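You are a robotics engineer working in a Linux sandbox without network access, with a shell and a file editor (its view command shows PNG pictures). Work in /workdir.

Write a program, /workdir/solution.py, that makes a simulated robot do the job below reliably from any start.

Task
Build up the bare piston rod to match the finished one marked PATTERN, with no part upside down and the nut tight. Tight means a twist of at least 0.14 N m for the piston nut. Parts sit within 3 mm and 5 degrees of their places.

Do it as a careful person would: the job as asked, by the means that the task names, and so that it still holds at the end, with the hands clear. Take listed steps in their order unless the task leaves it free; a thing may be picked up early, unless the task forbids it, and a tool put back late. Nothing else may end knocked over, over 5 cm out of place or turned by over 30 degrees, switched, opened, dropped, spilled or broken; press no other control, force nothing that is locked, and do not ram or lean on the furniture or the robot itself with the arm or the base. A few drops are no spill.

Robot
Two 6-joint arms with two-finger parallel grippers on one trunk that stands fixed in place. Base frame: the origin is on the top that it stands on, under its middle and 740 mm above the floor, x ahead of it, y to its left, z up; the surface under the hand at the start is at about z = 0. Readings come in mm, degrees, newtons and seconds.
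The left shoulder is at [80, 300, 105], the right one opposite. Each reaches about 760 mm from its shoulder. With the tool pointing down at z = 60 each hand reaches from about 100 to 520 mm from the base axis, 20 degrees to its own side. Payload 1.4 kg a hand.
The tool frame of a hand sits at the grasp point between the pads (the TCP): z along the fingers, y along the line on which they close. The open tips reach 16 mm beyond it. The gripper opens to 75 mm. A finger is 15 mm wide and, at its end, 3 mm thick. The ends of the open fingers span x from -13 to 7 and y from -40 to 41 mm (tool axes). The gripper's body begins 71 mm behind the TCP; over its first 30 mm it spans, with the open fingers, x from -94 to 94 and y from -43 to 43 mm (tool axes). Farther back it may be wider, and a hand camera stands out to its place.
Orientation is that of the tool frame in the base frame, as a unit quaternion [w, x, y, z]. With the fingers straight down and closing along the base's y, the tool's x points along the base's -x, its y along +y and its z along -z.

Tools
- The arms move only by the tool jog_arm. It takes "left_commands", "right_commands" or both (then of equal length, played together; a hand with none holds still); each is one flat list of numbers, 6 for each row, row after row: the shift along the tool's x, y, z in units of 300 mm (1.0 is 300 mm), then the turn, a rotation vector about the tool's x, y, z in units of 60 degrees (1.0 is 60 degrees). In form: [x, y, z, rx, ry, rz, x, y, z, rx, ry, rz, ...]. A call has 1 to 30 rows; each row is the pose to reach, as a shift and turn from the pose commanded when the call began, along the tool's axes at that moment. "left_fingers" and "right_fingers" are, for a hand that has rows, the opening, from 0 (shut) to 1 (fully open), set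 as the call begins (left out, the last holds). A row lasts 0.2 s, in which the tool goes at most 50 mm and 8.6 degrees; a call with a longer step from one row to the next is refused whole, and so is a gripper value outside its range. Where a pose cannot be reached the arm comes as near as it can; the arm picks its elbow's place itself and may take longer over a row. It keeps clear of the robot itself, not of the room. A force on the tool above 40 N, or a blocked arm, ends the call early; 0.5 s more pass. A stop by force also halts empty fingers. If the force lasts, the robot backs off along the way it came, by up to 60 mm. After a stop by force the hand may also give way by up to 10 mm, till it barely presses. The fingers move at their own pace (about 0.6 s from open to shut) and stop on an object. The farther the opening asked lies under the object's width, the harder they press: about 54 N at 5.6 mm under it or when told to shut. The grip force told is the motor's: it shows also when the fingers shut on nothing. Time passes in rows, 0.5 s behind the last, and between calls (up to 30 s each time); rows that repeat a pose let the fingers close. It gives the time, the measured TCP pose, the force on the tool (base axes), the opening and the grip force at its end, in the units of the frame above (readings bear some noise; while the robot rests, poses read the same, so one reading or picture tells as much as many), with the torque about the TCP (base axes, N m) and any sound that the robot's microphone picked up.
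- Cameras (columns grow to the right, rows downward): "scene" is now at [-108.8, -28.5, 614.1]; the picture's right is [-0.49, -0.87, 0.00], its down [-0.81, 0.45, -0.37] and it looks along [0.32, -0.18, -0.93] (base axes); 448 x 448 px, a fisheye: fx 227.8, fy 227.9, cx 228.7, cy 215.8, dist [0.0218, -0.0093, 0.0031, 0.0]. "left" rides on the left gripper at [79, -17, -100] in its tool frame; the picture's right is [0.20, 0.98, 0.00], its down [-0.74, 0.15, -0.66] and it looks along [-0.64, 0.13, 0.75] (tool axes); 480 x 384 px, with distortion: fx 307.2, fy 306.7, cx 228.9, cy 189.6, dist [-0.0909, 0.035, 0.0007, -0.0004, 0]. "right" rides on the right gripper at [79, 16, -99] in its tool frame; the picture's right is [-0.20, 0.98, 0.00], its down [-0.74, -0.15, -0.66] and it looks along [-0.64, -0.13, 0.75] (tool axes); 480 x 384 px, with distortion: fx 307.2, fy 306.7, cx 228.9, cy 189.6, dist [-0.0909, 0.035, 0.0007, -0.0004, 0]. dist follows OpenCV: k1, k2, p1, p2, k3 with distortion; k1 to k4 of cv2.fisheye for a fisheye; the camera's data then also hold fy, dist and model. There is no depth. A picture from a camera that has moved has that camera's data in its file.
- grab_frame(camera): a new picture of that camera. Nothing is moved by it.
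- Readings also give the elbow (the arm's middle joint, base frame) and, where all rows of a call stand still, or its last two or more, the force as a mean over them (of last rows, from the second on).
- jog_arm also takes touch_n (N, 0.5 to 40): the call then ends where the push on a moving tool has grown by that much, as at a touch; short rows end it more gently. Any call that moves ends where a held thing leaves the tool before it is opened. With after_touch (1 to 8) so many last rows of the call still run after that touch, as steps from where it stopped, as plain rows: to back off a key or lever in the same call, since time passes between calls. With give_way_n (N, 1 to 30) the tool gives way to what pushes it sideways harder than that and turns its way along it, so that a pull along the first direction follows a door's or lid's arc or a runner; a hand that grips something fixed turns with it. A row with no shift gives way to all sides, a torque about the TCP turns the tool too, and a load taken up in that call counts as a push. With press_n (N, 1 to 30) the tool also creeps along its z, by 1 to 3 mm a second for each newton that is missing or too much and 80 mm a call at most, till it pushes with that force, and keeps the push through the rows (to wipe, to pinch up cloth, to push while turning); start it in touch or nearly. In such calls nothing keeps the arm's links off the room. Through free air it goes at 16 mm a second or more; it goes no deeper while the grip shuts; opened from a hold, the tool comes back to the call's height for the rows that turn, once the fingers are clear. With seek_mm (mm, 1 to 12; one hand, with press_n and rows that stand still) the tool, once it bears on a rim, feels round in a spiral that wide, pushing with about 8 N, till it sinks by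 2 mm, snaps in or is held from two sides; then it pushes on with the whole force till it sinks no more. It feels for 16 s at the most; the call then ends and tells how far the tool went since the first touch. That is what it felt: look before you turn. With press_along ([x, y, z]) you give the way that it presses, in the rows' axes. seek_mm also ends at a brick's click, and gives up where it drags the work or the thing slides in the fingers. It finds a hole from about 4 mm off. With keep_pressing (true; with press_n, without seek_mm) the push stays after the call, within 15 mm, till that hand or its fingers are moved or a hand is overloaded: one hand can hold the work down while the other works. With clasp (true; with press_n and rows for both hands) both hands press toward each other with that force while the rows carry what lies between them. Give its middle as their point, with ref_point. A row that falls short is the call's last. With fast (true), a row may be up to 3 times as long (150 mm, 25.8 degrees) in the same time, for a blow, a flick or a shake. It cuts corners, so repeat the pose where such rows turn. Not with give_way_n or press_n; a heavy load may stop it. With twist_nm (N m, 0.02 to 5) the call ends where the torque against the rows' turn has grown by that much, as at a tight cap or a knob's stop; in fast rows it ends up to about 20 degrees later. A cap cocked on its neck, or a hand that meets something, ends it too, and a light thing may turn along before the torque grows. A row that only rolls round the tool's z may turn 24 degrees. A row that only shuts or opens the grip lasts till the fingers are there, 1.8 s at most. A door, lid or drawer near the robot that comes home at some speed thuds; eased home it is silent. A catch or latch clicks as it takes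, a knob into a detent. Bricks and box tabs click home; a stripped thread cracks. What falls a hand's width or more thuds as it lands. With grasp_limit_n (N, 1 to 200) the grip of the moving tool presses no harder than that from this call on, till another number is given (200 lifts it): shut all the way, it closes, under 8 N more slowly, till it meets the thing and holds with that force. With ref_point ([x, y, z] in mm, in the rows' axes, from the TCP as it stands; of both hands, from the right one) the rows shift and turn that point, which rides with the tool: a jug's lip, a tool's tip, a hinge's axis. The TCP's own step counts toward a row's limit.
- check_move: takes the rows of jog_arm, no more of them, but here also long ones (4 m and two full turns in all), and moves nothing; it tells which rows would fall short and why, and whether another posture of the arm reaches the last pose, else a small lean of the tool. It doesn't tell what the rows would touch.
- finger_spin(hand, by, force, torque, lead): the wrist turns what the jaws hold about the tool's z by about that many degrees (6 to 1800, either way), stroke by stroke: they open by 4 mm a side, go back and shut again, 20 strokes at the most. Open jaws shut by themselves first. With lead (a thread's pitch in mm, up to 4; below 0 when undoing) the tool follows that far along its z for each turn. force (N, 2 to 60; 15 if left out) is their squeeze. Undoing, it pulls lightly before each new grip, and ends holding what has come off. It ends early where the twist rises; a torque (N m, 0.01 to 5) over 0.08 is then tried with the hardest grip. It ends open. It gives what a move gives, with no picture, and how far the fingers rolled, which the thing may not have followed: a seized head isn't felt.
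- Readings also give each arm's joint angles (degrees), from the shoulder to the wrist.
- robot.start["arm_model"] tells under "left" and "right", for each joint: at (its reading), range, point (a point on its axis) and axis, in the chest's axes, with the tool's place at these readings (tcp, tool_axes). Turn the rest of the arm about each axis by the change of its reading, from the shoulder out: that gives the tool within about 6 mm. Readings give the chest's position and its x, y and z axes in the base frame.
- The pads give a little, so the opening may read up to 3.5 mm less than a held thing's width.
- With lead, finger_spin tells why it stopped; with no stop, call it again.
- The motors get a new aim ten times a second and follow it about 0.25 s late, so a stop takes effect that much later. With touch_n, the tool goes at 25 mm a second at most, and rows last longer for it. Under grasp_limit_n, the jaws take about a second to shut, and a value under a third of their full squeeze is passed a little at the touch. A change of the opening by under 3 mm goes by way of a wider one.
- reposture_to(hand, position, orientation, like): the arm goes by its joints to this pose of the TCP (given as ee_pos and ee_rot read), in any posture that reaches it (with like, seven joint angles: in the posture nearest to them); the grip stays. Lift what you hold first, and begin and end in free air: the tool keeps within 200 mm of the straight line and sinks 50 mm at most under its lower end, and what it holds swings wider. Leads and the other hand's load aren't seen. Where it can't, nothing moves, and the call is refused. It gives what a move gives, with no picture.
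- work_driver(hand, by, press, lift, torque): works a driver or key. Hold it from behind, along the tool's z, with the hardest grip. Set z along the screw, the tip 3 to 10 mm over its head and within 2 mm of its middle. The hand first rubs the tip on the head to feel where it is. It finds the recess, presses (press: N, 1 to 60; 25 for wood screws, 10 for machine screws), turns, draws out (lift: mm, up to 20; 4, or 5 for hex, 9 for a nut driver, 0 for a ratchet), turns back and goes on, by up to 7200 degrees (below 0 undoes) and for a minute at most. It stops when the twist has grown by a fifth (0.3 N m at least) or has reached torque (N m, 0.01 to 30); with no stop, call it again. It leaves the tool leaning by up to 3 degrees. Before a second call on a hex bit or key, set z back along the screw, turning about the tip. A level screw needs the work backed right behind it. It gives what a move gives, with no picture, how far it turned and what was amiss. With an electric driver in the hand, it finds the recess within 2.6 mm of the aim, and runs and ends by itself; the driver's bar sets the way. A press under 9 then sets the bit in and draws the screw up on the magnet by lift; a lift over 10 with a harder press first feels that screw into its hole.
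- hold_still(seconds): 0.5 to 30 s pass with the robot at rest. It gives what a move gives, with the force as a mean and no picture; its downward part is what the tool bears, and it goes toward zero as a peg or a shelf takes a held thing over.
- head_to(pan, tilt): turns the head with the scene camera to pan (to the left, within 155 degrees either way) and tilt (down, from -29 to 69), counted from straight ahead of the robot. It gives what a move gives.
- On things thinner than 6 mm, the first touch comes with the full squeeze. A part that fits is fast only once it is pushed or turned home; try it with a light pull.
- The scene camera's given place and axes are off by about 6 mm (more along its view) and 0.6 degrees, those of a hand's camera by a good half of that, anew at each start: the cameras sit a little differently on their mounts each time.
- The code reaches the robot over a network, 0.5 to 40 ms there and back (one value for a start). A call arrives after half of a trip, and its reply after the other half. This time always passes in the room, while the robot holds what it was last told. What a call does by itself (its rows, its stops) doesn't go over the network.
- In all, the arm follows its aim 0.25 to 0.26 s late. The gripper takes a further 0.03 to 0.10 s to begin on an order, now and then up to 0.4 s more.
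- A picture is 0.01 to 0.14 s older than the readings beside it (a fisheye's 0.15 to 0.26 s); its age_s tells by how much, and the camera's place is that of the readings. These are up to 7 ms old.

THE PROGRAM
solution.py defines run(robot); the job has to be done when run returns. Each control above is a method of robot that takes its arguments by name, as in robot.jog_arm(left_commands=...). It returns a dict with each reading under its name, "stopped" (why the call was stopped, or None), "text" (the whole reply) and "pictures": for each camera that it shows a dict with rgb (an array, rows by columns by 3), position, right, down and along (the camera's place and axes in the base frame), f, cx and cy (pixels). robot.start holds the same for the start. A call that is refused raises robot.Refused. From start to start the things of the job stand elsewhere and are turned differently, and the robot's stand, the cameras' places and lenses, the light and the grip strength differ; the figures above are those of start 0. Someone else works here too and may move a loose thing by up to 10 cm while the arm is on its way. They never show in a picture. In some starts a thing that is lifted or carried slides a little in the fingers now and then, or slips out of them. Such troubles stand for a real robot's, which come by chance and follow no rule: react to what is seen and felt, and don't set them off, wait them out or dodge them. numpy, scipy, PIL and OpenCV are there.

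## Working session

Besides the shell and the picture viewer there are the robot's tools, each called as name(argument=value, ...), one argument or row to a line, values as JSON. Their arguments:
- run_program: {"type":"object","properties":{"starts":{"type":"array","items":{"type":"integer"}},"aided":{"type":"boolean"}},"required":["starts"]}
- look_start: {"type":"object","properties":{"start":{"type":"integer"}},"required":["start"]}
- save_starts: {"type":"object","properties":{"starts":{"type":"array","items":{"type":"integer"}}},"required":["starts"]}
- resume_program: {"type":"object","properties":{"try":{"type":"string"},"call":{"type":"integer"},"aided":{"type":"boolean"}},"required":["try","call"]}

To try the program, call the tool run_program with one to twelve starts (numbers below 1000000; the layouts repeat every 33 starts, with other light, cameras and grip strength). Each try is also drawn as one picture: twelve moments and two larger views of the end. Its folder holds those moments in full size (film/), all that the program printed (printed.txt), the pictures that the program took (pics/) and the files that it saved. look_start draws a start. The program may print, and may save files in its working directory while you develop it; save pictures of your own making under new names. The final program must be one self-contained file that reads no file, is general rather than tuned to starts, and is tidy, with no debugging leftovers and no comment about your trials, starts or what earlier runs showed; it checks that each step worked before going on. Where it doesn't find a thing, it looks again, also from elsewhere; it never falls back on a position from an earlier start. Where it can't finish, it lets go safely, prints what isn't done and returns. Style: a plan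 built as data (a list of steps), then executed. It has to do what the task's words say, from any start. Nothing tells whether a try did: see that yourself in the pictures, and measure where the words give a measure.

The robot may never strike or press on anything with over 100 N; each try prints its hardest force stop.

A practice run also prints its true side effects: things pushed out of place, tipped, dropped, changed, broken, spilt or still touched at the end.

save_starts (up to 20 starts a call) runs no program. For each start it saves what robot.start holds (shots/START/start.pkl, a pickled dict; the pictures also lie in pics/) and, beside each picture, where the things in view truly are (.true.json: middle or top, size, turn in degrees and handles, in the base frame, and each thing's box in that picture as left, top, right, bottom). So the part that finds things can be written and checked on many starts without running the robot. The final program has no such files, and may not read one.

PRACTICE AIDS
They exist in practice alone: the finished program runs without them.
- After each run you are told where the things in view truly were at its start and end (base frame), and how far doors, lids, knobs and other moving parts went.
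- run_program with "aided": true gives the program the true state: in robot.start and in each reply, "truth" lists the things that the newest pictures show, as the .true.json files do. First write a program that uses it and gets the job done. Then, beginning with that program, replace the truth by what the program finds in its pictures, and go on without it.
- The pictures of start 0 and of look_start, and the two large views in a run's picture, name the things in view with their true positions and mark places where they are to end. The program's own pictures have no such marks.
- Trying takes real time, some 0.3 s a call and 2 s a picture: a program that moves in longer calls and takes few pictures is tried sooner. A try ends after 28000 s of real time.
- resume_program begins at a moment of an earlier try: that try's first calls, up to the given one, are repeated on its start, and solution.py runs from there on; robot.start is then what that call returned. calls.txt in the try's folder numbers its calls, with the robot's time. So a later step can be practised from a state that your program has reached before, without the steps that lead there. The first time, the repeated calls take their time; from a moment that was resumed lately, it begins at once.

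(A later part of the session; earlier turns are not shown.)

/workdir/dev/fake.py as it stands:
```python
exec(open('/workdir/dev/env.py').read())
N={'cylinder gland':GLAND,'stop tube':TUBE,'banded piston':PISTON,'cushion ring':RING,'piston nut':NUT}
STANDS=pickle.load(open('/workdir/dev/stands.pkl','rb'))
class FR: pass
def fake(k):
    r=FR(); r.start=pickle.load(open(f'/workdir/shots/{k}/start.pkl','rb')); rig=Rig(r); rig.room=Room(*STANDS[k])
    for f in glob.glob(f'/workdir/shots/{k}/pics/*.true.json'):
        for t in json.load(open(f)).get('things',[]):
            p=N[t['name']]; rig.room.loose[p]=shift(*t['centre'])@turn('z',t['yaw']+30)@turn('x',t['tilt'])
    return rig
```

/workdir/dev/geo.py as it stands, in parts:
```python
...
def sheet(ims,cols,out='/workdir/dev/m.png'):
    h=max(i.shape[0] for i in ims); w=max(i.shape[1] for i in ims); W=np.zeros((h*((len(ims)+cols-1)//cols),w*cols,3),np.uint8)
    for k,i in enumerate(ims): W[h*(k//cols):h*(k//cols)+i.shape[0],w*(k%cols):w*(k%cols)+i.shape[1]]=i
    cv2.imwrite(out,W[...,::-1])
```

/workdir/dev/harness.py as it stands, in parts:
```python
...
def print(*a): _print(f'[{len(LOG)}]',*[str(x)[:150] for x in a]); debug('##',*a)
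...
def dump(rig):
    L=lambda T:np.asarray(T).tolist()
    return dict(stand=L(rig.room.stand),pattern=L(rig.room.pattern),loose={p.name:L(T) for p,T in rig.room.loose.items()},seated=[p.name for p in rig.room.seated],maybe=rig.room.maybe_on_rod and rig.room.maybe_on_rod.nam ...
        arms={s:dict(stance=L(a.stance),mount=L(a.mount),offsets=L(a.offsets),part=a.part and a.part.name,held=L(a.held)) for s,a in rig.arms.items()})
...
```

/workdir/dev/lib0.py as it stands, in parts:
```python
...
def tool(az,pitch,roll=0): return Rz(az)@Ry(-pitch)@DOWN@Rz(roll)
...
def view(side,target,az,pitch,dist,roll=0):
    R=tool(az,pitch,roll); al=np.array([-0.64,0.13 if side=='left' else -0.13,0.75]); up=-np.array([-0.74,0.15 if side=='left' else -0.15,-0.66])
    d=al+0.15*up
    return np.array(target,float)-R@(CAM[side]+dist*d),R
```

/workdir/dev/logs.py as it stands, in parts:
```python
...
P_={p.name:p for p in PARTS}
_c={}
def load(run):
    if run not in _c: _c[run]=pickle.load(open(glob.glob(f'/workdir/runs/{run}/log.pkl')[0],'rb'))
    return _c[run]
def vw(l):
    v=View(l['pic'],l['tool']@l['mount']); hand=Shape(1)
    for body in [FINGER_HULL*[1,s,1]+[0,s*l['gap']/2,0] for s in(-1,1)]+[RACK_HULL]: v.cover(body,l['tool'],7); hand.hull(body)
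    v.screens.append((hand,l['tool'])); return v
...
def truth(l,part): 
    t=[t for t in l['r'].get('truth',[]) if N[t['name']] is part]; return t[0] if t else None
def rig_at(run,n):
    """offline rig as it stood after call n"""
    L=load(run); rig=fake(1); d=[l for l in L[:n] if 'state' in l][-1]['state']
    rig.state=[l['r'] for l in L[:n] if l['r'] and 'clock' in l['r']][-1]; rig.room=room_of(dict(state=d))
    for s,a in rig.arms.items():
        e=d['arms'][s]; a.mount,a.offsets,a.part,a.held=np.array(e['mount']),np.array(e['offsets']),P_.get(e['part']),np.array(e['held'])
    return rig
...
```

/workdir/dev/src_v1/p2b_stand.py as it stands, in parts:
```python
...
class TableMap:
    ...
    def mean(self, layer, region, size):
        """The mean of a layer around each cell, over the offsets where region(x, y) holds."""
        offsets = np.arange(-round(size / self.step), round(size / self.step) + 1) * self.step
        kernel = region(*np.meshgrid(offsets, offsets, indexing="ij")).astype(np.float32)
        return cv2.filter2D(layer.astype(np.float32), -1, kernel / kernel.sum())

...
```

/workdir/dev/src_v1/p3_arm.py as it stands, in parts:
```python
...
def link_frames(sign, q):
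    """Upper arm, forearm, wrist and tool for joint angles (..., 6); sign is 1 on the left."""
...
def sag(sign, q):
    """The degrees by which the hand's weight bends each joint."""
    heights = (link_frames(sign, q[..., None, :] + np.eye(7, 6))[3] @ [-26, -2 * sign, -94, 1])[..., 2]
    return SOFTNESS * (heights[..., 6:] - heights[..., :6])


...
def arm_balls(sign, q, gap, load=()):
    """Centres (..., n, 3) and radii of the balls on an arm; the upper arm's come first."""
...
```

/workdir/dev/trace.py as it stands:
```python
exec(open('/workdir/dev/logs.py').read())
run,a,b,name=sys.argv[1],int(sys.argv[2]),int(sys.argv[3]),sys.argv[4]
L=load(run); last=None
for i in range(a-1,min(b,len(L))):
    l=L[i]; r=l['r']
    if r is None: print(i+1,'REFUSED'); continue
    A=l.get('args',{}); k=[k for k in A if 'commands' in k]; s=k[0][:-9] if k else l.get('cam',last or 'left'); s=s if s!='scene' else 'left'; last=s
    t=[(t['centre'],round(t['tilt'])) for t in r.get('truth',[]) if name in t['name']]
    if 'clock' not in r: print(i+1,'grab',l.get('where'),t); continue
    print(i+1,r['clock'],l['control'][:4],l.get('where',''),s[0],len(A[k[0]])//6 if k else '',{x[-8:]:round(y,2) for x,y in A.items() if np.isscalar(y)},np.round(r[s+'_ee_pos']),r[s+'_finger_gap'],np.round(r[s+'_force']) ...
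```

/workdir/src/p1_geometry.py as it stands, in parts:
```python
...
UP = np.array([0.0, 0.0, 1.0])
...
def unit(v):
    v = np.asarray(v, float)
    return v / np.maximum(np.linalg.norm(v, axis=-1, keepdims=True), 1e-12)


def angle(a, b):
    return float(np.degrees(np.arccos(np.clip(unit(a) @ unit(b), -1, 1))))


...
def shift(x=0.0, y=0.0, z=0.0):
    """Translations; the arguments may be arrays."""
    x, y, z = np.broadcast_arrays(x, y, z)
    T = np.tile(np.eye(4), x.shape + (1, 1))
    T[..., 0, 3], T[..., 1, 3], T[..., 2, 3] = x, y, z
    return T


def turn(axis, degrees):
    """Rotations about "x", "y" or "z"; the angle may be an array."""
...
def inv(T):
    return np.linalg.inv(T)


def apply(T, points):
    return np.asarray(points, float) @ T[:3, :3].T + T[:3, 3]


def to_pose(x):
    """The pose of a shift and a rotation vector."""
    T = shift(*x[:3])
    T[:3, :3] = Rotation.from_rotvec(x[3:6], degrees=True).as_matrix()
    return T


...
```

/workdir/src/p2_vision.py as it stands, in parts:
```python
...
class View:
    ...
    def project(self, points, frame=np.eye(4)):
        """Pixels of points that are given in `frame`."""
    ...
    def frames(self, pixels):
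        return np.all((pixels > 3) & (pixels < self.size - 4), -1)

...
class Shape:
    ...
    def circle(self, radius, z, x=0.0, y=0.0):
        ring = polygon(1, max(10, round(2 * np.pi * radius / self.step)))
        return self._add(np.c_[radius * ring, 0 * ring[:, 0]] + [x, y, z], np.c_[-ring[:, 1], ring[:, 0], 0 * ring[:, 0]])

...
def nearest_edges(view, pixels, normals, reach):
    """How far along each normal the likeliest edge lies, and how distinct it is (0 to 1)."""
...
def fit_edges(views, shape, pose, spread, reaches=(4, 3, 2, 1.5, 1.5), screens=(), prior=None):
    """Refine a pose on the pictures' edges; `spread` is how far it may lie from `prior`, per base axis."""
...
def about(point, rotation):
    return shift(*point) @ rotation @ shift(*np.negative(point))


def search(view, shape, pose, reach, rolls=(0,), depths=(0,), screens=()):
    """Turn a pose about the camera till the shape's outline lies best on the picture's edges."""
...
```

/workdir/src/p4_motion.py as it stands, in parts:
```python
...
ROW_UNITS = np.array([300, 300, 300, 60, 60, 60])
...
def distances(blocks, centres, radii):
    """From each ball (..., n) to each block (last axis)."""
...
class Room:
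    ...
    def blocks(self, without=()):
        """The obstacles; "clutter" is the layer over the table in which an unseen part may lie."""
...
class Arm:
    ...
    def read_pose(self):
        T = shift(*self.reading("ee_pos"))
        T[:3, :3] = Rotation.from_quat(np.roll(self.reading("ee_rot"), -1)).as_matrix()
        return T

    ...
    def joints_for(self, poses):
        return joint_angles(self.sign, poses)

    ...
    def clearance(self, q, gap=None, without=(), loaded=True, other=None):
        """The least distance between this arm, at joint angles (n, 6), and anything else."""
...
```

View /workdir/dev/m.png

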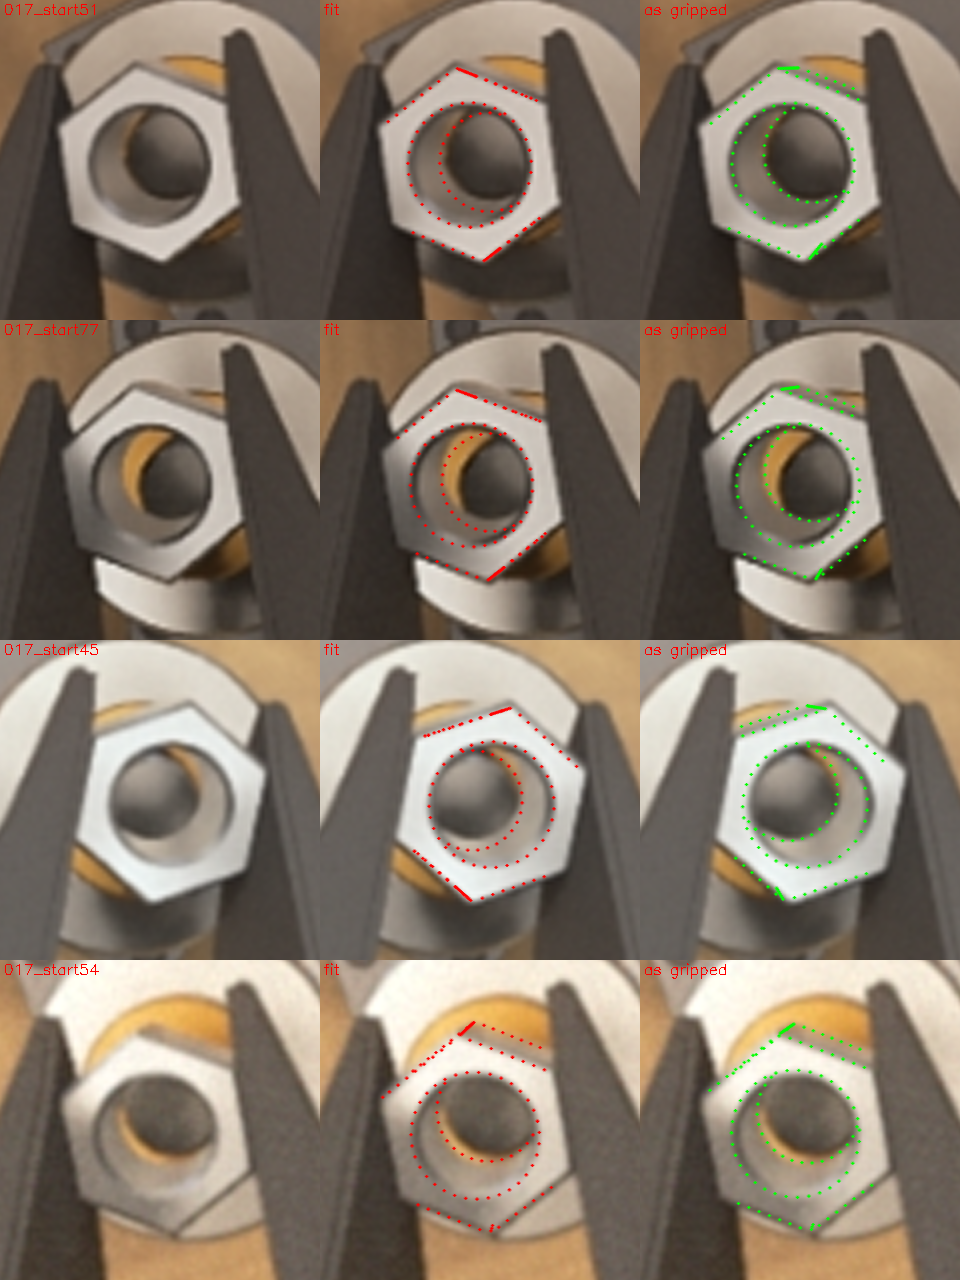

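```bash
cd /workdir/runs && for d in 017_start{46,48,51,54,60,65,69,73,77}; do echo "== $d"; awk '/pick nut/{exit} /pick/{printf "\n%s:",$3} /push|seek|press/{gsub(/\[|\]|,/," "); if($2=="push") printf " P%.0f/%.0f(%.0f,%.0f)%s",$3,$4,$5,$6,(/changed/?"!":""); else printf " %s%.0f(%.0f,%.0f;%.0f,%.0f)",$2,$3,$4,$5,$6,$7} /on rod/{printf " q%s",$(NF-3)}' $d/debug.txt | sed 's/ q[a-z]*//g; s/P1[1-4][0-9]\/[0-9]*([-0-9,]*) //g'; echo; done | grep -v '^$'
```

```text
== 017_start46
gland: P104/102(1,1) P93/94(0,0) P80/85(1,0) P-1/70(6,2) press69(8,2;-4,-2) P-1/-3(-0,-2)0.78
stop: P101/101(-0,1) P90/89(0,-0) P79/80(1,-0) P68/68(-0,0) P57/56(1,0) P44/45(1,-1) P-1/1(1,1)0.94
piston: P26/26(1,0) P-1/1(1,1)[
cushion: P0/5(0,-1) seek3(-0,-1;-3,3)0.61
== 017_start48
gland: P104/104(-0,-0) P93/91(-1,0) P80/85(-1,-3) P-1/0(0,-2)0.82
stop: P101/102(-0,-0) P90/89(0,0) P79/80(2,-0) P68/66(-0,0) P57/58(-0,-1) P44/44(-0,-0) P-1/0(0,0)[
piston:
piston: P26/31(-1,-0) P-1/-2(-0,-0)0.58
cushion:
cushion:
cushion: P0/2(0,-0)0.69
== 017_start51
gland: P104/104(-0,-1) P93/92(0,-0) P80/86(-2,-3) seek77(-2,-4;2,2) P-1/-0(1,-0)0.74
stop: P101/101(-0,2) P90/89(0,0) P79/77(-0,-1) P68/70(1,1) P57/56(-0,-0) P44/53(1,-0)! seek1(0,1;-2,0)[
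piston: P26/51(2,-6)! seek37(2,0;0,4) P26/36(2,0)! seek33(2,0;-2,5) P26/33(2,1)! seek10(2,1;-5,4) P-1/-1(1,2)[
cushion: P0/3(0,-0)0.89
== 017_start54
gland: P104/103(-0,-1) P93/94(-2,-1) P80/86(-1,-2) seek-1(-2,-3;3,5)0.79
stop: P101/101(-0,-0) P90/91(1,-1) P79/79(-1,-0) P68/68(1,0) P57/57(-1,1) P44/45(1,-1) P-1/1(0,-1)[
piston: P26/28(-1,-1) P-1/-0(1,-0)[
cushion: P0/13(-0,1)! seek4(0,0;-0,-2) P-1/3(0,1)[-0.1
== 017_start60
gland: P104/105(-0,-1) P93/92(0,-1) P80/83(1,1)! P-1/-2(-1,0)0.77
stop: P101/101(-1,0) P90/90(-1,0) P79/79(1,-1) P68/67(0,0) P57/57(0,-0) P44/45(0,0) P-1/2(1,-1)[
piston: P26/26(-0,0) P-1/-1(1,0)[
cushion: P0/3(0,-1)[-0.1
== 017_start65
gland: P104/104(-0,-0) P93/93(-0,-1) P80/83(1,-2)! P-1/-1(1,-1)0.81
stop:
stop: P101/110(1,-2) P90/90(1,-0) P79/90(1,-0) P68/68(1,-2) P57/68(1,-2) P44/46(-0,-0) P-1/1(-2,-1)0.97
piston: P26/27(0,-1) P-1/0(1,-0)[
cushion: P0/5(1,-1) P-1/3(2,-1)[
== 017_start69
gland: P104/105(1,0) P93/94(1,0) P80/80(-0,0) P-1/72(5,1) press71(6,2;-5,-1) P-1/68(10,4)! press47(7,4;-8,-4) P-1/1(2,2)0.8
stop: P101/100(-1,1) P90/90(0,-0) P79/79(0,1) P68/68(-0,0) P57/56(-0,-2) P44/45(-2,-0) P-1/1(-1,0)0.93
piston: P26/26(-0,-2) P-1/-0(0,1)[
cushion: P0/5(2,-1)! seek5(3,-2;5,6)0.67
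== 017_start73
gland:
gland:
gland: P104/104(1,-1) P93/93(0,-1) P80/85(0,-2) P-1/72(1,-3) press71(1,-4;-0,4) P-1/64(3,-7)! press38(3,-5;-1,6) P-1/1(2,-0)0.78
stop: P101/102(-0,-0) P90/90(0,-0) P79/79(0,0) P68/67(-0,0) P57/57(0,0) P44/49(-2,0)! seek-4(-4,1;2,6)0.8
piston: P26/27(0,0) P-1/0(1,-1)[
cushion: P0/11(1,-0)! seek1(1,-2;-6,-5)0.79
== 017_start77
gland: P104/104(0,-0) P93/93(-0,-0) P80/86(0,-3) seek77(1,-3;-0,2) P-1/-1(0,-0)0.84
stop: P101/101(0,-1) P90/90(-1,-0) P79/79(1,0) P68/68(-0,0) P57/57(1,-0) P44/45(1,-0) P-1/2(1,2)[
piston: P26/26(-0,0) P-1/-0(-0,1)0.61
cushion: P0/4(-0,2)[
```

```bash
cd /workdir/runs && f(){ echo "===== $1"; awk -v a=$2 -v b=$3 '{n=substr($1,2)+0; if(n>=a&&n<=b)print}' 017_start$1/debug.txt | grep -v "trouble" | cut -c1-170; }; f 48 56 66; f 48 195 207; f 48 283 341 | grep -v "lying nut 0.[012]"; f 51 241 290| grep -v "lying nut 0.[012]"; f 73 50 62;  grep -h "force" 017_start51/calls.txt | grep -v changed | head -3 | cut -c1-250; cd ..; python dev/trace.py 017_start48 61 66 gland
```

```text
===== 48
[57]    seen again 0.57 [-0.8 -1.5  0.8] [2.0, -0.1, -0.4]
[60] in hand gland 0.71 [ 0.4 -0.3 -0.2] 0.5 53.4
[60] handover 45.44 [363.6 210.4 218.4]
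[62] in hand gland 0.64 [0.1 0.2 0.2] 0.9 53.4
[63] ## put the gland on the rod: the right arm was stopped on its way: stopped in row 27 (right hand): the arm was blocked; the commanded pose is now the measured one
[66] handover 47.59 [333.   60.9 171.5]
===== 48
[197] side view 0.72 0.78 [-0.2  0.4  0.1 -0.2  0.1  0.5]
[197] on rod piston 0.58 [-0.1  0.4 -0.1]
[197] pick cushion ring right 14.43 -35 [350.3 -23.3   5.7] [-0.  0.  1.]
[202]    seen again 0.03 [ 1.7 -1.3 -0. ] [-0.4, -1.5, 0.6]
[202] ## put the cushion ring on the rod: the cushion ring is not where it was
[204] pick cushion ring right 14.43 -35 [350.1 -21.1   5.9] [-0. -0.  1.]
[207] ## put the cushion ring on the rod: the cushion ring is not where it was
===== 48
[283] side view 0.78 0.74 [-0.6 -0.7  0.4 -0.2  0.5  0.8]
[283] on rod nut 0.22 [-0.2  0.3 10.1]
[283] along rod nut 0.26 [ 0.1 -0.2 -0.8]
[283] ## put the nut on the rod: the nut is not on the rod
[296] lying nut 0.34 [390.9 113.7   8.9]
[296] pick nut right 18.85 -57 [390.9 113.7   8.9] [ 1.  -0.1 -0. ]
[299] ## put the nut on the rod: the nut is not where it was
[322] lying nut 0.49 [390.8 113.4   9.8]
[322] pick nut right 18.47 -50 [390.8 113.4   9.8] [-1.   0.1  0. ]
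[325] ## put the nut on the rod: the nut is not where it was
[338] lying nut 0.33 [387.5 115.2   9.8]
[338] pick nut right 18.6 -57 [387.5 115.2   9.8] [-1.   0.1 -0. ]
[341] ## put the nut on the rod: the nut is not where it was
===== 51
[241] side view 0.79 0.83 [-0.  -0.2  0.2 -0.   0.1  0.4]
[241] on rod nut 0.28 [ 0.1  0.1 10.7]
[241] along rod nut 0.21 [-0.1  0.  11.2]
[241] ## put the nut on the rod: the nut is not on the rod
[260] lying nut 0.61 [337.9 -58.9   9.9]
[260] pick nut right 18.86 -64 [337.9 -58.9   9.9] [-0.9  0.5  0. ]
[262] ## put the nut on the rod: the nut is not where it was
[275] lying nut 0.37 [340.7 -58.4   9.9]
[275] pick nut right 18.86 -64 [340.7 -58.4   9.9] [-0.9  0.5  0. ]
[277] lying nut 0.34 [339.6 -58.4  10.5]
[281]    seen again 0.67 [-0.7  0.9  0.5] [-0.2, 0.8, -0.5]
[285]    seen again 0.6 [-0.5  0.1 -0.4] [-1.7, -1.6, 7.7]
[288] in hand nut 0.75 [-0.3  0.9  0.2] 1.5 20.7
===== 73
[51] pick gland left 18.86 -15 [260.8 182.   17.8] [-0.  0. -1.]
[57]    seen again 0.0 [ 1.2 -1.3 -0.2] [-0.5, 0.0, -0.8]
[57] ## put the gland on the rod: the gland is not where it was
[59] pick gland left 18.86 -15 [255.7 184.9  17.9] [-0.  0. -1.]
[61] ## put the gland on the rod: the gland is not where it was
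[62] pick gland left 18.86 0 [177.3 207.9  19.6] [-0.  0. -1.]
61 128.9 jog_  l 13 {} [354. 214. 226.] 53.4 [ 1.  1. -3.] [([363.0, 210.0, 213.0], 128)]  
62 grab hand_over [([363.0, 210.0, 213.0], 128)]
63 135.0 jog_  r 27 {} [449. 152. 198.] 75.0 [ 0. -0. -0.] [([357.0, 213.0, 207.0], 130)] stopped in row 27 (right hand): the arm was blocked; the commanded pos 
64 137.0 hold  r  {'seconds': 1.5} [449. 152. 198.] 75.0 [-0. -0.  1.] [([357.0, 213.0, 207.0], 130)]  
65 137.7 jog_  l 1 {'_limit_n': 200, '_fingers': 0.0} [348. 218. 221.] 53.4 [ 1.  0. -3.] [([357.0, 213.0, 207.0], 130)]  
66 143.3 jog_  r 25 {} [ 233. -424.  252.] 75.0 [ 0.  1. -2.] [([357.0, 213.0, 207.0], 130)]  
```

```bash
cd /workdir && cat > dev/t46.py <<'E'
exec(open('/workdir/dev/logs.py').read())
rig=rig_at('017_start48',62); L=load('017_start48'); a=rig.arms['right']; l=L[62]
rows=np.reshape(l['args']['right_commands'],(-1,6))*ROW_UNITS
T=np.array([a.read_pose@to_pose(r) for r in rows]); q=a.joints_for(T); q=q+a.offsets+sag(a.sign,q)
o=rig.arms['left']; ob=arm_balls(o.sign,o.joints,o.gap,o.load)
for i,(t,qq) in enumerate(zip(T,q)):
    c,r=arm_balls(a.sign,qq,75); d=np.linalg.norm(c[:,None]-ob[0],axis=2)-r[:,None]-ob[1]; k=np.unravel_index(d.argmin(),d.shape)
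    if i>14: print(i+1,t[:3,3].round(),qq.round(),a.clearance(qq[None]).round(),d.min().round(),k)
print(l['r']['text'][:900]); print(L[61]['r'].get('left_joint angles'),L[60]['r']['left_joint angles'], len(ob[1]))
E
python dev/t46.py; sed -n '/^def lower/,/^def mount/p' dev/src_v1/p7_rod.py; python dev/trace.py 017_start51 160 178 piston | cut -c1-170
```

```text
16 [ 570. -129.  249.] [  9.  12.  99.  -8.  54. -17.] [123.] 324.0 (np.int64(17), np.int64(67))
17 [571. -94. 246.] [ 12.  15.  98. -14.  52. -18.] [91.] 296.0 (np.int64(17), np.int64(67))
18 [567. -59. 242.] [ 16.  18.  98. -20.  49. -20.] [62.] 266.0 (np.int64(17), np.int64(67))
19 [559. -24. 237.] [ 19.  21.  98. -25.  47. -21.] [40.] 236.0 (np.int64(17), np.int64(67))
20 [548.  10. 232.] [ 22.  23.  98. -31.  45. -22.] [36.] 205.0 (np.int64(17), np.int64(67))
21 [533.  43. 226.] [ 25.  26.  98. -37.  42. -23.] [36.] 173.0 (np.int64(13), np.int64(65))
22 [515.  74. 219.] [ 28.  29.  98. -42.  40. -24.] [31.] 141.0 (np.int64(13), np.int64(65))
23 [494. 104. 211.] [ 31.  32.  98. -48.  37. -25.] [22.] 110.0 (np.int64(13), np.int64(65))
24 [469. 131. 203.] [ 34.  35.  98. -54.  35. -26.] [21.] 82.0 (np.int64(13), np.int64(65))
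25 [442. 156. 194.] [ 37.  37.  98. -59.  33. -27.] [29.] 59.0 (np.int64(21), np.int64(69))
26 [412. 178. 184.] [ 41.  40.  98. -65.  30. -28.] [35.] 40.0 (np.int64(13), np.int64(73))
27 [397. 187. 179.] [ 42.  42.  98. -68.  29. -29.] [30.] 34.0 (np.int64(13), np.int64(73))
clock: 135.0
left_ee_pos: [348.3, 217.9, 221.4]
left_ee_rot: [0.271, 0.093, 0.936, -0.203]
left_force: [-0.2, 0.2, -2.9]
left_torque: [0.02, 0.05, -0.01]
left_finger_gap: 53.4
left_grasp_force: 52.2
left_joint angles: [3.2, -11.9, 0.0, 99.0, 60.3, 66.3, -1.1]
left_elbow: [26.2, 301.9, 363.0]
right_ee_pos: [449.2, 151.9, 197.8]
right_ee_rot: [0.677, -0.604, 0.252, 0.337]
right_force: [0.3, -0.2, -0.3]
right_torque: [-0.01, -0.01, 0.01]
right_finger_gap: 75.0
right_grasp_force: 0.1
right_joint angles: [37.1, 36.7, 0.0, 97.8, -59.4, 34.2, -28.5]
right_elbow: [202.0, -193.1, 317.0]
right joints allow a turn about the tool's z of: [140.0, -80.0]
the right forearm leant on something, up to 12 N
chest position: [0.1, -0.1, 104.9]
chest axes: [[1.0, 0.0, -0.0001], [0.0, 1.0, 0.0], [0.0001, 0.0, 1.0]]
head pan, tilt: [0.1, 62.0]
stops so far: 1
stopped in row 27 (right hand): the arm was blocked;
None [3.2, -11.9, 0.0, 98.7, 58.7, 65.0, -1.0] 84
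160 305.8 jog_  r 4 {'touch_n': 9} [ 282. -172.  199.] 45.1 [-1. -4. -0.] [([280.0, -174.0, 194.0], 12), ([254.0, -407.0, 9.0], 0)] stopped in row 3 (right hand): the for
161 313.6 jog_  r 5 {'press_n': 8, 'seek_mm': 4} [ 282. -173.  196.] 45.1 [ 1. -0. -0.] [([280.0, -174.0, 191.0], 9), ([254.0, -407.0, 9.0], 0)] stopped in row 5 (right h
162 314.8 jog_  r 4 {'touch_n': 9} [ 282. -172.  195.] 45.1 [ 1. -0.  0.] [([280.0, -174.0, 190.0], 8), ([254.0, -407.0, 9.0], 0)] stopped in row 4 (right hand): the forc
163 323.3 jog_  r 5 {'press_n': 8, 'seek_mm': 4} [ 282. -174.  172.] 45.1 [ 3.  0. -2.] [([280.0, -175.0, 167.0], 1), ([254.0, -407.0, 9.0], 0)] stopped in row 5 (right h
164 324.5 jog_  r 1 {'_limit_n': 12.0, '_fingers': 0.0} [ 283. -174.  172.] 45.3 [ 1.  1. -1.] [([280.0, -175.0, 167.0], 1), ([254.0, -407.0, 9.0], 0)]  
165 325.4 jog_  r 2 {} [ 282. -172.  171.] 45.3 [ 3. -2.  0.] [([280.0, -175.0, 167.0], 2), ([254.0, -407.0, 9.0], 0)]  
166 326.8 jog_  r 4 {'touch_n': 12} [ 282. -172.  160.] 45.3 [-0. -4.  3.] [([280.0, -175.0, 156.0], 1), ([254.0, -407.0, 9.0], 0)]  
167 grab lower [([280.0, -175.0, 156.0], 1), ([254.0, -407.0, 9.0], 0)]
168 328.3 jog_  r 1 {'_limit_n': 200, '_fingers': 0.77} [ 282. -173.  160.] 58.3 [0. 1. 0.] [([280.0, -175.0, 155.0], 0), ([254.0, -407.0, 9.0], 0)]  
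169 330.6 jog_  r 9 {} [ 286. -171.  227.] 58.3 [-0.  1. -1.] [([280.0, -175.0, 155.0], 0), ([254.0, -407.0, 9.0], 0)]  
170 331.6 jog_  r 1 {'_limit_n': 200, '_fingers': 1.0} [ 286. -171.  227.] 75.0 [ 0.  1. -0.] [([280.0, -175.0, 155.0], 0), ([254.0, -407.0, 9.0], 0)]  
171 336.1 jog_  r 20 {} [ 220. -230.  207.] 75.0 [1. 0. 1.] [([280.0, -175.0, 155.0], 0), ([254.0, -407.0, 9.0], 0)]  
172 grab view_of [([280.0, -175.0, 155.0], 0), ([254.0, -407.0, 9.0], 0)]
173 341.7 jog_  r 23 {} [350. -99.  89.] 75.0 [-1. -3. -1.] [([280.0, -175.0, 155.0], 0), ([254.0, -407.0, 9.0], 0)]  
174 grab pick_up [([280.0, -175.0, 155.0], 0), ([254.0, -407.0, 9.0], 0)]
175 343.9 jog_  r 7 {} [ 359. -102.   42.] 75.0 [0. 0. 0.] [([280.0, -175.0, 155.0], 0), ([254.0, -407.0, 9.0], 0)]  
176 344.6 jog_  r 1 {} [ 358. -102.   38.] 75.0 [1. 0. 0.] [([280.0, -175.0, 155.0], 0), ([254.0, -407.0, 9.0], 0)]  
177 345.5 jog_  r 1 {'_limit_n': 200, '_fingers': 0.59} [ 358. -102.   38.] 44.0 [ 1.  0. -1.] [([280.0, -175.0, 155.0], 0), ([254.0, -407.0, 9.0], 0)]  
178 grab seen_again [([280.0, -175.0, 155.0], 0), ([254.0, -407.0, 9.0], 0)]sed: can't read dev/src_v1/p7_rod.py: No such file or directory
```

```bash
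cd /workdir && cat >> dev/t46.py <<'E'
rig.state=l['r']; q=a.joints; F=link_frames(a.sign,q); print(q,rig.room.stand[:3,3])
for n,f in zip(('upper','fore','wrist'),F): print(n,f[:3,3].round(),[apply(inv(f)@rig.room.stand,[0,0,z]).round() for z in(194,170,142)], 'pattern',apply(inv(f)@rig.room.pattern,[0,0,197]).round())
c,r=arm_balls(a.sign,q,75); D=distances(rig.room.blocks(),c,r); print(D.min(1)[:16].round(),D.argmin(1)[:16])
E
python dev/t46.py | tail -6; ls runs/017_start48/film; ls dev/src_v1; grep -h "leant\|meet\|touch" runs/01[67]*/calls.txt | head -3
python - <<'E'
import pickle,glob
for f in sorted(glob.glob('/workdir/runs/01[67]*/log.pkl')):
    for i,l in enumerate(pickle.load(open(f,'rb'))):
        t=(l['r'] or {}).get('text','')
        for line in t.split('\n'):
            if 'leant' in line or 'sound' in line or 'thud' in line: print(f[14:25],i+1,line[:120])
E
```

```text
None [3.2, -11.9, 0.0, 98.7, 58.7, 65.0, -1.0] 84
[ 36.91  36.82  97.39 -57.66  33.53 -27.  ] [ 327.67 -122.29    0.  ]
upper [  76. -288.  105.] [array([187., -19., 251.]), array([202., -19., 232.]), array([219., -19., 210.])] pattern [416. -35. 426.]
fore [ 202. -193.  316.] [array([ 33., -19., 185.]), array([ 54., -19., 197.]), array([ 78., -19., 211.])] pattern [-115.  -35.  431.]
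wrist [434. -19. 206.] [array([ -23.,  -19., -146.]), array([   1.,  -19., -151.]), array([  28.,  -19., -158.])] pattern [ 41. -35. 135.]
[-33.  12.  61. 111. 125. 115.  80.  56.  34.  28. 112.  70. 136. 131. 128. 129.] [14 14 14 14 17 17 17 17 17 17 17 17  4 15  4 15]
00_0s.png
01_45s.png
02_92s.png
03_129s.png
04_183s.png
05_263s.png
06_400s.png
07_568s.png
08_709s.png
09_759s.png
10_861s.png
11_919s.png
p1_geometry.py
p2_vision.py
p2b_stand.py
p2c_parts.py
p3_arm.py
p4_motion.py
p5_survey.py
p6_skills.py
016_start43 271 heard: thud
017_start45 280 heard: thud
017_start48 63 the right forearm leant on something, up to 12 N
017_start48 275 heard: thud
017_start51 233 heard: thud
017_start64 76 heard: thud
```

```bash
cd /workdir && python - <<'E'
import cv2,glob
ims=[cv2.imread(f) for f in sorted(glob.glob('runs/017_start48/film/*.png'))]
print(ims[0].shape)
import numpy as np
cv2.imwrite('dev/m.png',np.vstack([np.hstack([ims[1],ims[3]]),np.hstack([ims[5],ims[7]])]))
E
```

```text
(400, 640, 3)
```

View /workdir/dev/m.png

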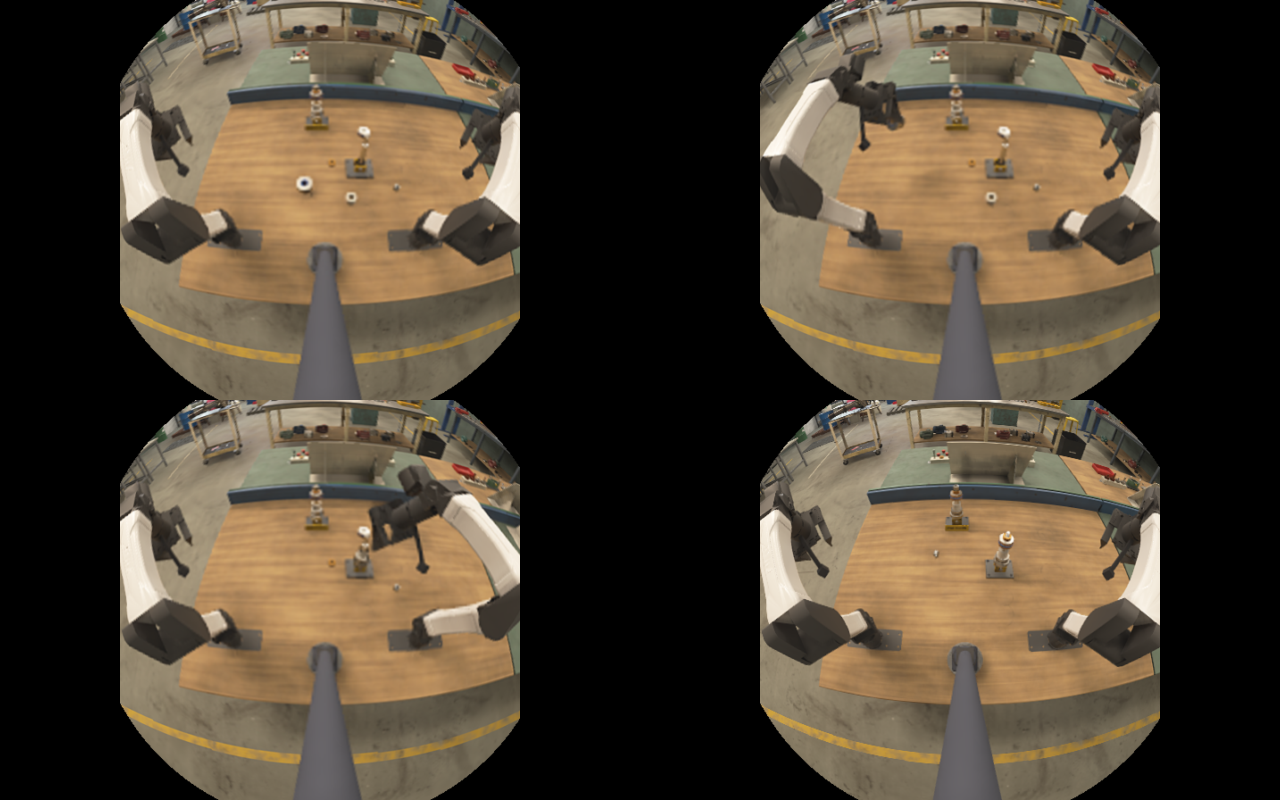

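```bash
cd /workdir && cat > dev/t47.py <<'E'
exec(open('/workdir/dev/logs.py').read())
C=[]
for d in sorted(glob.glob('/workdir/runs/017_*')):
    run=d.split('/')[-1]; L=load(run); last=None
    for i,l in enumerate(L):
        if l['r'] and 'clock' in l['r']: last=l['r']
        if l['control']=='grab' and 'tool' in l:
            o='left' if l['cam']=='right' else 'right'; s=1 if o=='left' else -1
            q=np.delete(last[o+'_joint angles'],2)+np.array(l['state']['arms'][o]['offsets']); q=q+sag(s,q); F=link_frames(s,q)
            cam=l['tool']@l['mount']; P=apply(inv(cam),[F[1][:3,3],F[2][:3,3]])
            if (P[:,2]>50).all():
                uv=P[:,:2]/P[:,2:]*307+[229,190]; 
                if (uv>0).all() and (uv<[480,300]).all(): C.append((abs(unit(P.mean(0))@(inv(cam)@F[1])[:3,1])*300/np.linalg.norm(P.mean(0)),run,i,s,q))
    _c.clear()
C.sort(key=lambda c:-c[0]); print(len(C),[(round(c[0],2),c[1],c[2]) for c in C[:6]])
ims=[]
for _,run,i,s,q in C[:2]:
    v=vw(load(run)[i]); c,r=arm_balls(s,q,75); im=cv2.resize(v.rgb,None,fx=1.6,fy=1.6)
    for cc,rr in list(zip(c,r))[:12]:
        p=v.project(cc)*1.6; cv2.circle(im,tuple(p.astype(int)),int(1.6*307*rr/apply(inv(v.pose),cc)[2]),(255,0,0),1)
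    ims.append(im)
if ims: sheet(ims,2)
E
python dev/t47.py
```

```text
26 [(np.float64(0.58), '017_start51', 75), (np.float64(0.56), '017_start54', 72), (np.float64(0.52), '017_start45', 68), (np.float64(0.52), '017_start51', 66), (np.float64(0.52), '017_start48', 80), (np.float64(0.5), '017_start51', 61)]
```

View /workdir/dev/m.png

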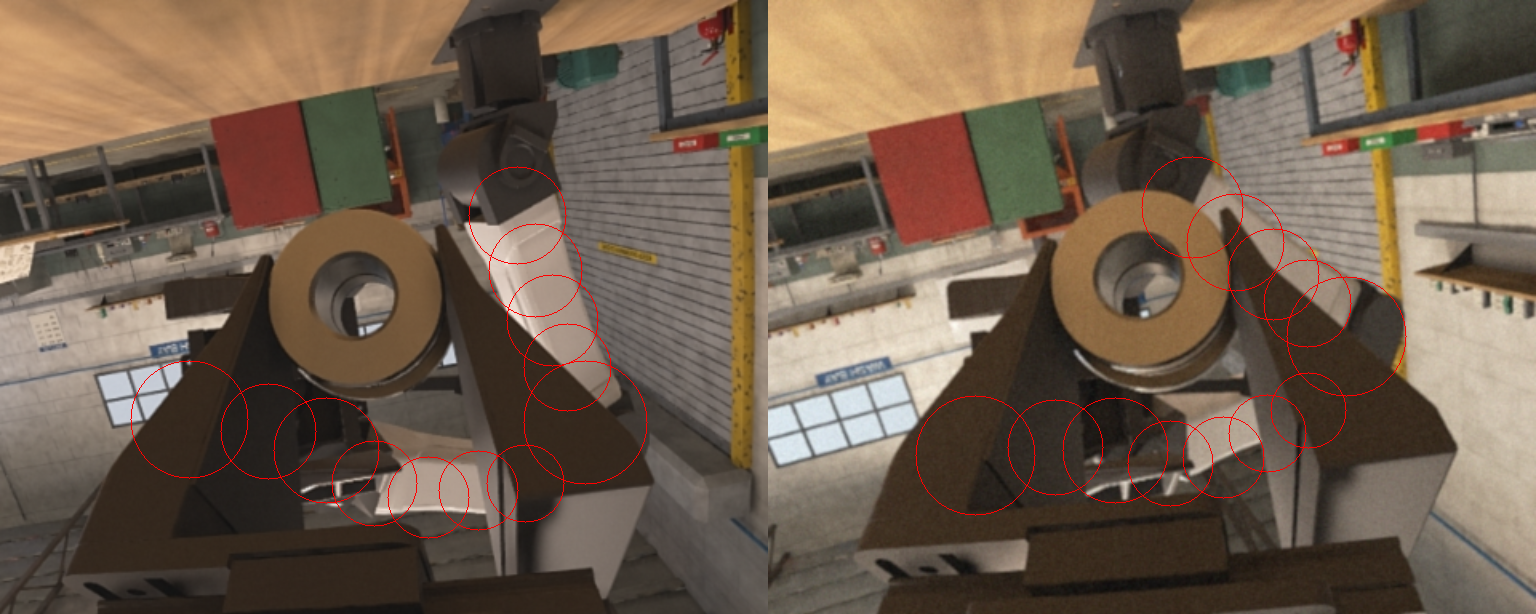

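```bash
cd /workdir && sed -n '/^def lower/,/^def [a-z_]*(rig/p' dev/src_v1/p6_skills.py | head -50; python dev/trace.py 017_start45 102 116 gland | cut -c1-150;  python dev/trace.py 017_start69 100 118 gland | cut -c1-150 | grep -A9 "touch_n': 9"; python dev/trace.py 017_start51 152 160 piston | cut -c1-120; grep -A8 "pick piston" runs/017_start51/debug.txt
```

```text
102 199.3 jog_  r 5 {'touch_n': 12} [379.  71. 191.] 45.0 [-0.  4. -3.] [([380.0, 71.0, 167.0], 4)]  
103 200.6 jog_  r 4 {'touch_n': 9} [379.  71. 183.] 45.0 [1. 1. 2.] [([380.0, 72.0, 160.0], 4)]  
104 201.3 jog_  r 1 {'_limit_n': 12.0, '_fingers': 0.0} [379.  71. 183.] 45.2 [-2.  0. -2.] [([380.0, 72.0, 160.0], 4)]  
105 202.0 jog_  r 1 {} [380.  71. 183.] 45.2 [-4. -0. -2.] [([381.0, 71.0, 160.0], 4)]  
106 205.2 jog_  r 29 {'touch_n': 12} [378.  74. 164.] 45.0 [-3.  1.  1.] [([379.0, 75.0, 143.0], 3)] stopped in row 13 (right hand): the force on the 
107 206.7 jog_  r 5 {'press_n': 10} [376.  75. 163.] 45.0 [ 3. -2.  5.] [([379.0, 75.0, 143.0], 3)]  
108 grab lower [([379.0, 75.0, 143.0], 3)]
109 209.3 jog_  r 23 {'touch_n': 12} [376.  76. 163.] 45.0 [-0. -1.  1.] [([379.0, 75.0, 143.0], 3)] stopped in row 9 (right hand): the force on the t
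110 210.9 jog_  r 5 {'press_n': 10} [376.  76. 162.] 45.0 [ 2. -2.  6.] [([379.0, 75.0, 143.0], 4)]  
111 grab lower [([379.0, 75.0, 143.0], 4)]
112 213.3 jog_  r 23 {'touch_n': 12} [376.  75. 163.] 45.0 [ 0. -1.  2.] [([380.0, 74.0, 143.0], 4)] stopped in row 8 (right hand): the force on the t
113 214.8 jog_  r 5 {'press_n': 10} [376.  75. 162.] 45.0 [ 1. -4.  5.] [([380.0, 74.0, 143.0], 4)]  
114 grab lower [([380.0, 74.0, 143.0], 4)]
115 216.8 jog_  r 1 {'_limit_n': 200, '_fingers': 0.77} [377.  74. 164.] 58.0 [-0. -0. -1.] [([380.0, 74.0, 143.0], 4)]  
116 219.5 jog_  r 11 {} [378.  74. 241.] 58.0 [-2. -1. -1.] [([380.0, 74.0, 143.0], 4)]  
152 grab come_over_rod [([306.0, -215.0, 219.0], 4), ([254.0, -407.0, 9.0], 0)]
153 284.3 jog_  r 6 {} [ 282. -172.  228.] 45.3 [ 0. -0. -3.] [([279.0, -175.0, 223.0], 4), ([254.0, -407.0, 9.0], 0)]  
154 285.0 jog_  r 1 {} [ 285. -172.  226.] 45.3 [ 1. -1. -2.] [([282.0, -175.0, 221.0], 4), ([254.0, -407.0, 9.0], 0)]  
155 285.7 jog_  r 1 {} [ 285. -173.  219.] 45.3 [-1. -0. -2.] [([282.0, -176.0, 214.0], 4), ([254.0, -407.0, 9.0], 0)]  
156 grab line_up [([282.0, -176.0, 214.0], 4), ([254.0, -407.0, 9.0], 0)]
157 286.7 jog_  r 1 {} [ 285. -172.  217.] 45.3 [ 2. -1. -2.] [([282.0, -175.0, 212.0], 4), ([254.0, -407.0, 9.0], 0)]  
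158 288.3 jog_  r 10 {'touch_n': 9} [ 287. -167.  214.] 45.3 [-0.  0. -2.] [([284.0, -169.0, 208.0], 7), ([254.0, -407.0
159 304.7 jog_  r 5 {'press_n': 8, 'seek_mm': 4} [ 282. -172.  199.] 45.1 [ 0. -2.  0.] [([279.0, -174.0, 194.0], 12), (
160 305.8 jog_  r 4 {'touch_n': 9} [ 282. -172.  199.] 45.1 [-1. -4. -0.] [([280.0, -174.0, 194.0], 12), ([254.0, -407.0
[137] pick piston right 7.15 -30 [ 145.4 -129.7   11. ] [0. 0. 1.]
[142]    seen again 0.72 [ 0.6  0.8 -0.4] [0.1, 0.2, 0.4]
[146]    seen again 0.65 [-1.1  0.8  2.5] [0.0, 0.9, -0.1]
[149] in hand piston 0.77 [-0.2 -1.1  0.4] 3.8 45.3
[152] in hand piston 0.76 [-0.  0.  0.] 0.1 45.3
[152] rod 0.69 [ 1.1 -0.1 -0.9 -0.3  0.1 -0.4]
[156] in hand piston 0.77 [-0.1 -0.1  0.1] 0.4 45.3
[156] again 0.75 [0.3 0.3 0.1 0.3 0.  0. ]
[158]    push 26.0 51.36 [ 2.3 -6.3 -0.9  2.5] [-0.4, 0.2, -1.9] d): the force on the tool changed
```

```bash
cd /workdir && cat > dev/t48.py <<'E'
exec(open('/workdir/dev/logs.py').read())
D=[]
for d in sorted(glob.glob('/workdir/runs/01[67]_*')):
    run=d.split('/')[-1]; L=load(run); seq={}
    for i,l in enumerate(L):
        if l['control']=='grab' and 'tool' in l:
            k=l['cam']
            if not l['part']: seq.pop(k,None); continue
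            if k not in seq or seq[k]['part']!=l['part']: seq[k]=dict(run=run,part=l['part'],held=l['held'],looks=[]); D.append(seq[k])
            t=truth(l,P_[l['part']]); seq[k]['looks'].append(dict(i=i,where=l['where'],pic=l['pic'],tool=l['tool'],mount=l['mount'],gap=l['gap'],held=l['held'],truth=t,stand=l['stand']))
    _c.clear()
pickle.dump(D,open('/workdir/dev/held.pkl','wb'))
for name in P_:
    out=[]
    for s in D:
        ls=[l for l in s['looks'] if l['where']=='line_up' and l['truth']]
        if s['part']==name and ls:
            l=ls[-1]; out.append(f"{s['run'][-2:]}:{angle((l['tool']@s['held'])[:3,2],UP):.0f}/{l['truth']['tilt']}")
    print(name,'as-gripped/true',*out)
print({l['where'] for s in D for l in s['looks']})
E
python dev/t48.py
```

```text
gland as-gripped/true 33:3/1 34:1/1 35:2/1 37:4/2 38:1/0 39:5/9 41:3/0 42:1/1 43:1/1 45:3/12 46:4/11 48:1/1 51:1/0 54:4/1 60:2/1 65:1/2 69:6/1 73:2/2 77:3/1
stop tube as-gripped/true 33:3/13 34:0/0 35:1/0 37:0/0 38:1/0 39:1/1 41:1/0 42:1/1 43:0/179 45:1/1 46:0/0 48:0/0 51:1/1 54:0/0 60:0/0 65:1/1 69:0/0 73:1/1 77:1/0
piston as-gripped/true 33:1/1 34:1/0 35:2/2 37:1/0 38:2/1 39:2/8 41:0/0 42:4/3 43:1/1 45:3/4 46:0/0 48:0/1 51:4/4 54:0/0 60:1/1 65:1/1 69:0/0 73:1/1 77:0/0
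cushion ring as-gripped/true 33:2/0 34:4/11 35:1/0 37:2/9 38:1/1 39:1/1 41:1/1 42:1/1 43:1/1 45:1/1 46:1/1 48:1/1 51:1/1 54:1/1 60:1/1 65:0/0 69:1/1 73:1/1 77:1/1
nut as-gripped/true 33:1/1 34:3/3 35:2/2 37:2/2 38:1/3 39:1/1 41:2/2 42:2/1 43:2/4 45:3/4 46:1/2 48:5/4 51:3/4 51:1/1 54:2/2 60:2/2 65:2/2 69:2/2 73:1/1 77:4/4
{'set_down', 'lower', 'line_up', 'pick_up', 'hand_over', 'come_over_rod'}
```

```bash
cd /workdir && cat > dev/t49.py <<'E'
exec(open('/workdir/dev/logs.py').read())
D=pickle.load(open('/workdir/dev/held.pkl','rb'))
_outline=outline_in
def outline_in(view,shape,pose,screens=()):
    points,pixels,normals=_outline(view,shape,pose,screens)
    if shape.bore:
        depth=apply(inv(view.pose)@pose,points)[:,2]; d=pixels[None]-pixels[:,None]
        across=np.abs((d*normals[:,None]).sum(2))
        keep=~((across<3)&((d**2).sum(2)-across**2<12)&(np.abs(normals@normals.T)>.9)&(depth<depth[:,None]-2)).any(1)
        return points[keep],pixels[keep],normals[keep]
    return points,pixels,normals
def support(view,shape,pose):
    _,pixels,normals=outline_in(view,shape,pose); s=view.frames(pixels)
    o,w=nearest_edges(view,pixels[s],normals[s],1.5); return (w*np.exp(-(o/.8)**2)-.2).sum()
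def hyps(view,part,tool,held,tilts=np.arange(-18,19,3)):
    out=[]
    for t in tilts:
        pose=tool@about(held[:3,3],turn('y',t))@held
        found=search(view,part.shape,pose,30,depths=(-8,-4,0,4,8)); pose=shift(*(found-pose)[:3,3])@pose
        f=fit_edges([view],part.shape,pose,(3,3,3,.4,.4,.4),(3,2,1.5)); out.append((support(view,part.shape,f.pose),t,f))
    return out
if __name__=='__main__':
  R=[]
  for s in D:
    ls=[l for l in s['looks'] if l['where']=='line_up' and l['truth']]
    if ls:
        l=ls[-1]; part=P_[s['part']]; v=vw(l); t0=time.time(); H=hyps(v,part,l['tool'],s['held'])
        b=max(H,key=lambda h:h[0]); z=[h for h in H if h[1]==0][0]; f=fit_edges([v],part.shape,b[2].pose,(3,3,3,1,1,1),(1.5,1.5)); h=inv(l['tool'])@f.pose
        R.append((s['part'],f"{s['run'][-2:]} true {l['truth']['tilt']} est {angle(f.pose[:3,2],UP):.1f} t{b[1]} s{b[0]:.0f}/{z[0]:.0f} q{f.quality:.2f} d{np.round(h[:3,3]-s['held'][:3,3]).astype(int).tolist()}",abs(min(l['truth']['tilt'],180-l['truth']['tilt'])-angle(f.pose[:3,2],UP)),l['truth']['tilt']))
  for n in P_:
    print(n,'mean err',np.mean([r[2] for r in R if r[0]==n]).round(2))
    for r in R:
        if r[0]==n and (r[2]>1.4 or r[3]>5): print('   ',r[1])
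  print(time.time()-t0)
E
python dev/t49.py
```

```text
gland mean err 0.77
    37 true 2 est 0.6 t-3 s83/38 q0.86 d[-3, 0, 2]
    39 true 9 est 11.1 t-6 s102/54 q0.92 d[-3, 0, 3]
    45 true 12 est 12.9 t-12 s74/29 q0.74 d[-1, 0, 0]
    46 true 11 est 12.6 t-9 s76/34 q0.84 d[-2, -1, 0]
    65 true 2 est 0.2 t0 s94/94 q0.91 d[0, 0, 0]
stop tube mean err 0.52
    33 true 13 est 14.5 t-15 s51/38 q0.77 d[0, 0, -1]
    43 true 179 est 0.3 t0 s47/47 q0.77 d[-2, 0, 0]
piston mean err 0.97
    39 true 8 est 4.6 t6 s27/6 q0.55 d[-5, 0, 13]
    42 true 3 est 6.0 t3 s61/60 q0.90 d[1, 0, 0]
    54 true 0 est 2.4 t3 s65/64 q0.86 d[1, 0, 0]
    73 true 1 est 3.1 t3 s61/58 q0.83 d[1, 0, 0]
cushion ring mean err 0.99
    33 true 0 est 2.1 t-3 s35/33 q0.86 d[0, 0, -1]
    34 true 11 est 12.5 t-9 s44/35 q0.98 d[0, 0, 0]
    37 true 9 est 9.9 t-9 s41/38 q0.98 d[1, 0, -1]
    38 true 1 est 3.2 t-3 s35/34 q0.89 d[1, 1, -2]
    42 true 1 est 2.4 t-3 s35/34 q0.89 d[1, 1, -1]
    65 true 0 est 2.4 t-3 s32/30 q0.81 d[0, 0, 0]
    77 true 1 est 3.4 t3 s40/40 q0.95 d[0, 0, 0]
nut mean err 0.78
    35 true 2 est 4.2 t3 s47/47 q0.85 d[0, 0, 1]
    38 true 3 est 1.5 t0 s50/50 q0.93 d[-2, 0, 2]
    51 true 4 est 5.5 t3 s55/49 q0.91 d[1, 0, -1]
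    69 true 2 est 4.5 t3 s44/40 q0.79 d[2, 0, -1]
0.3771853446960449
```

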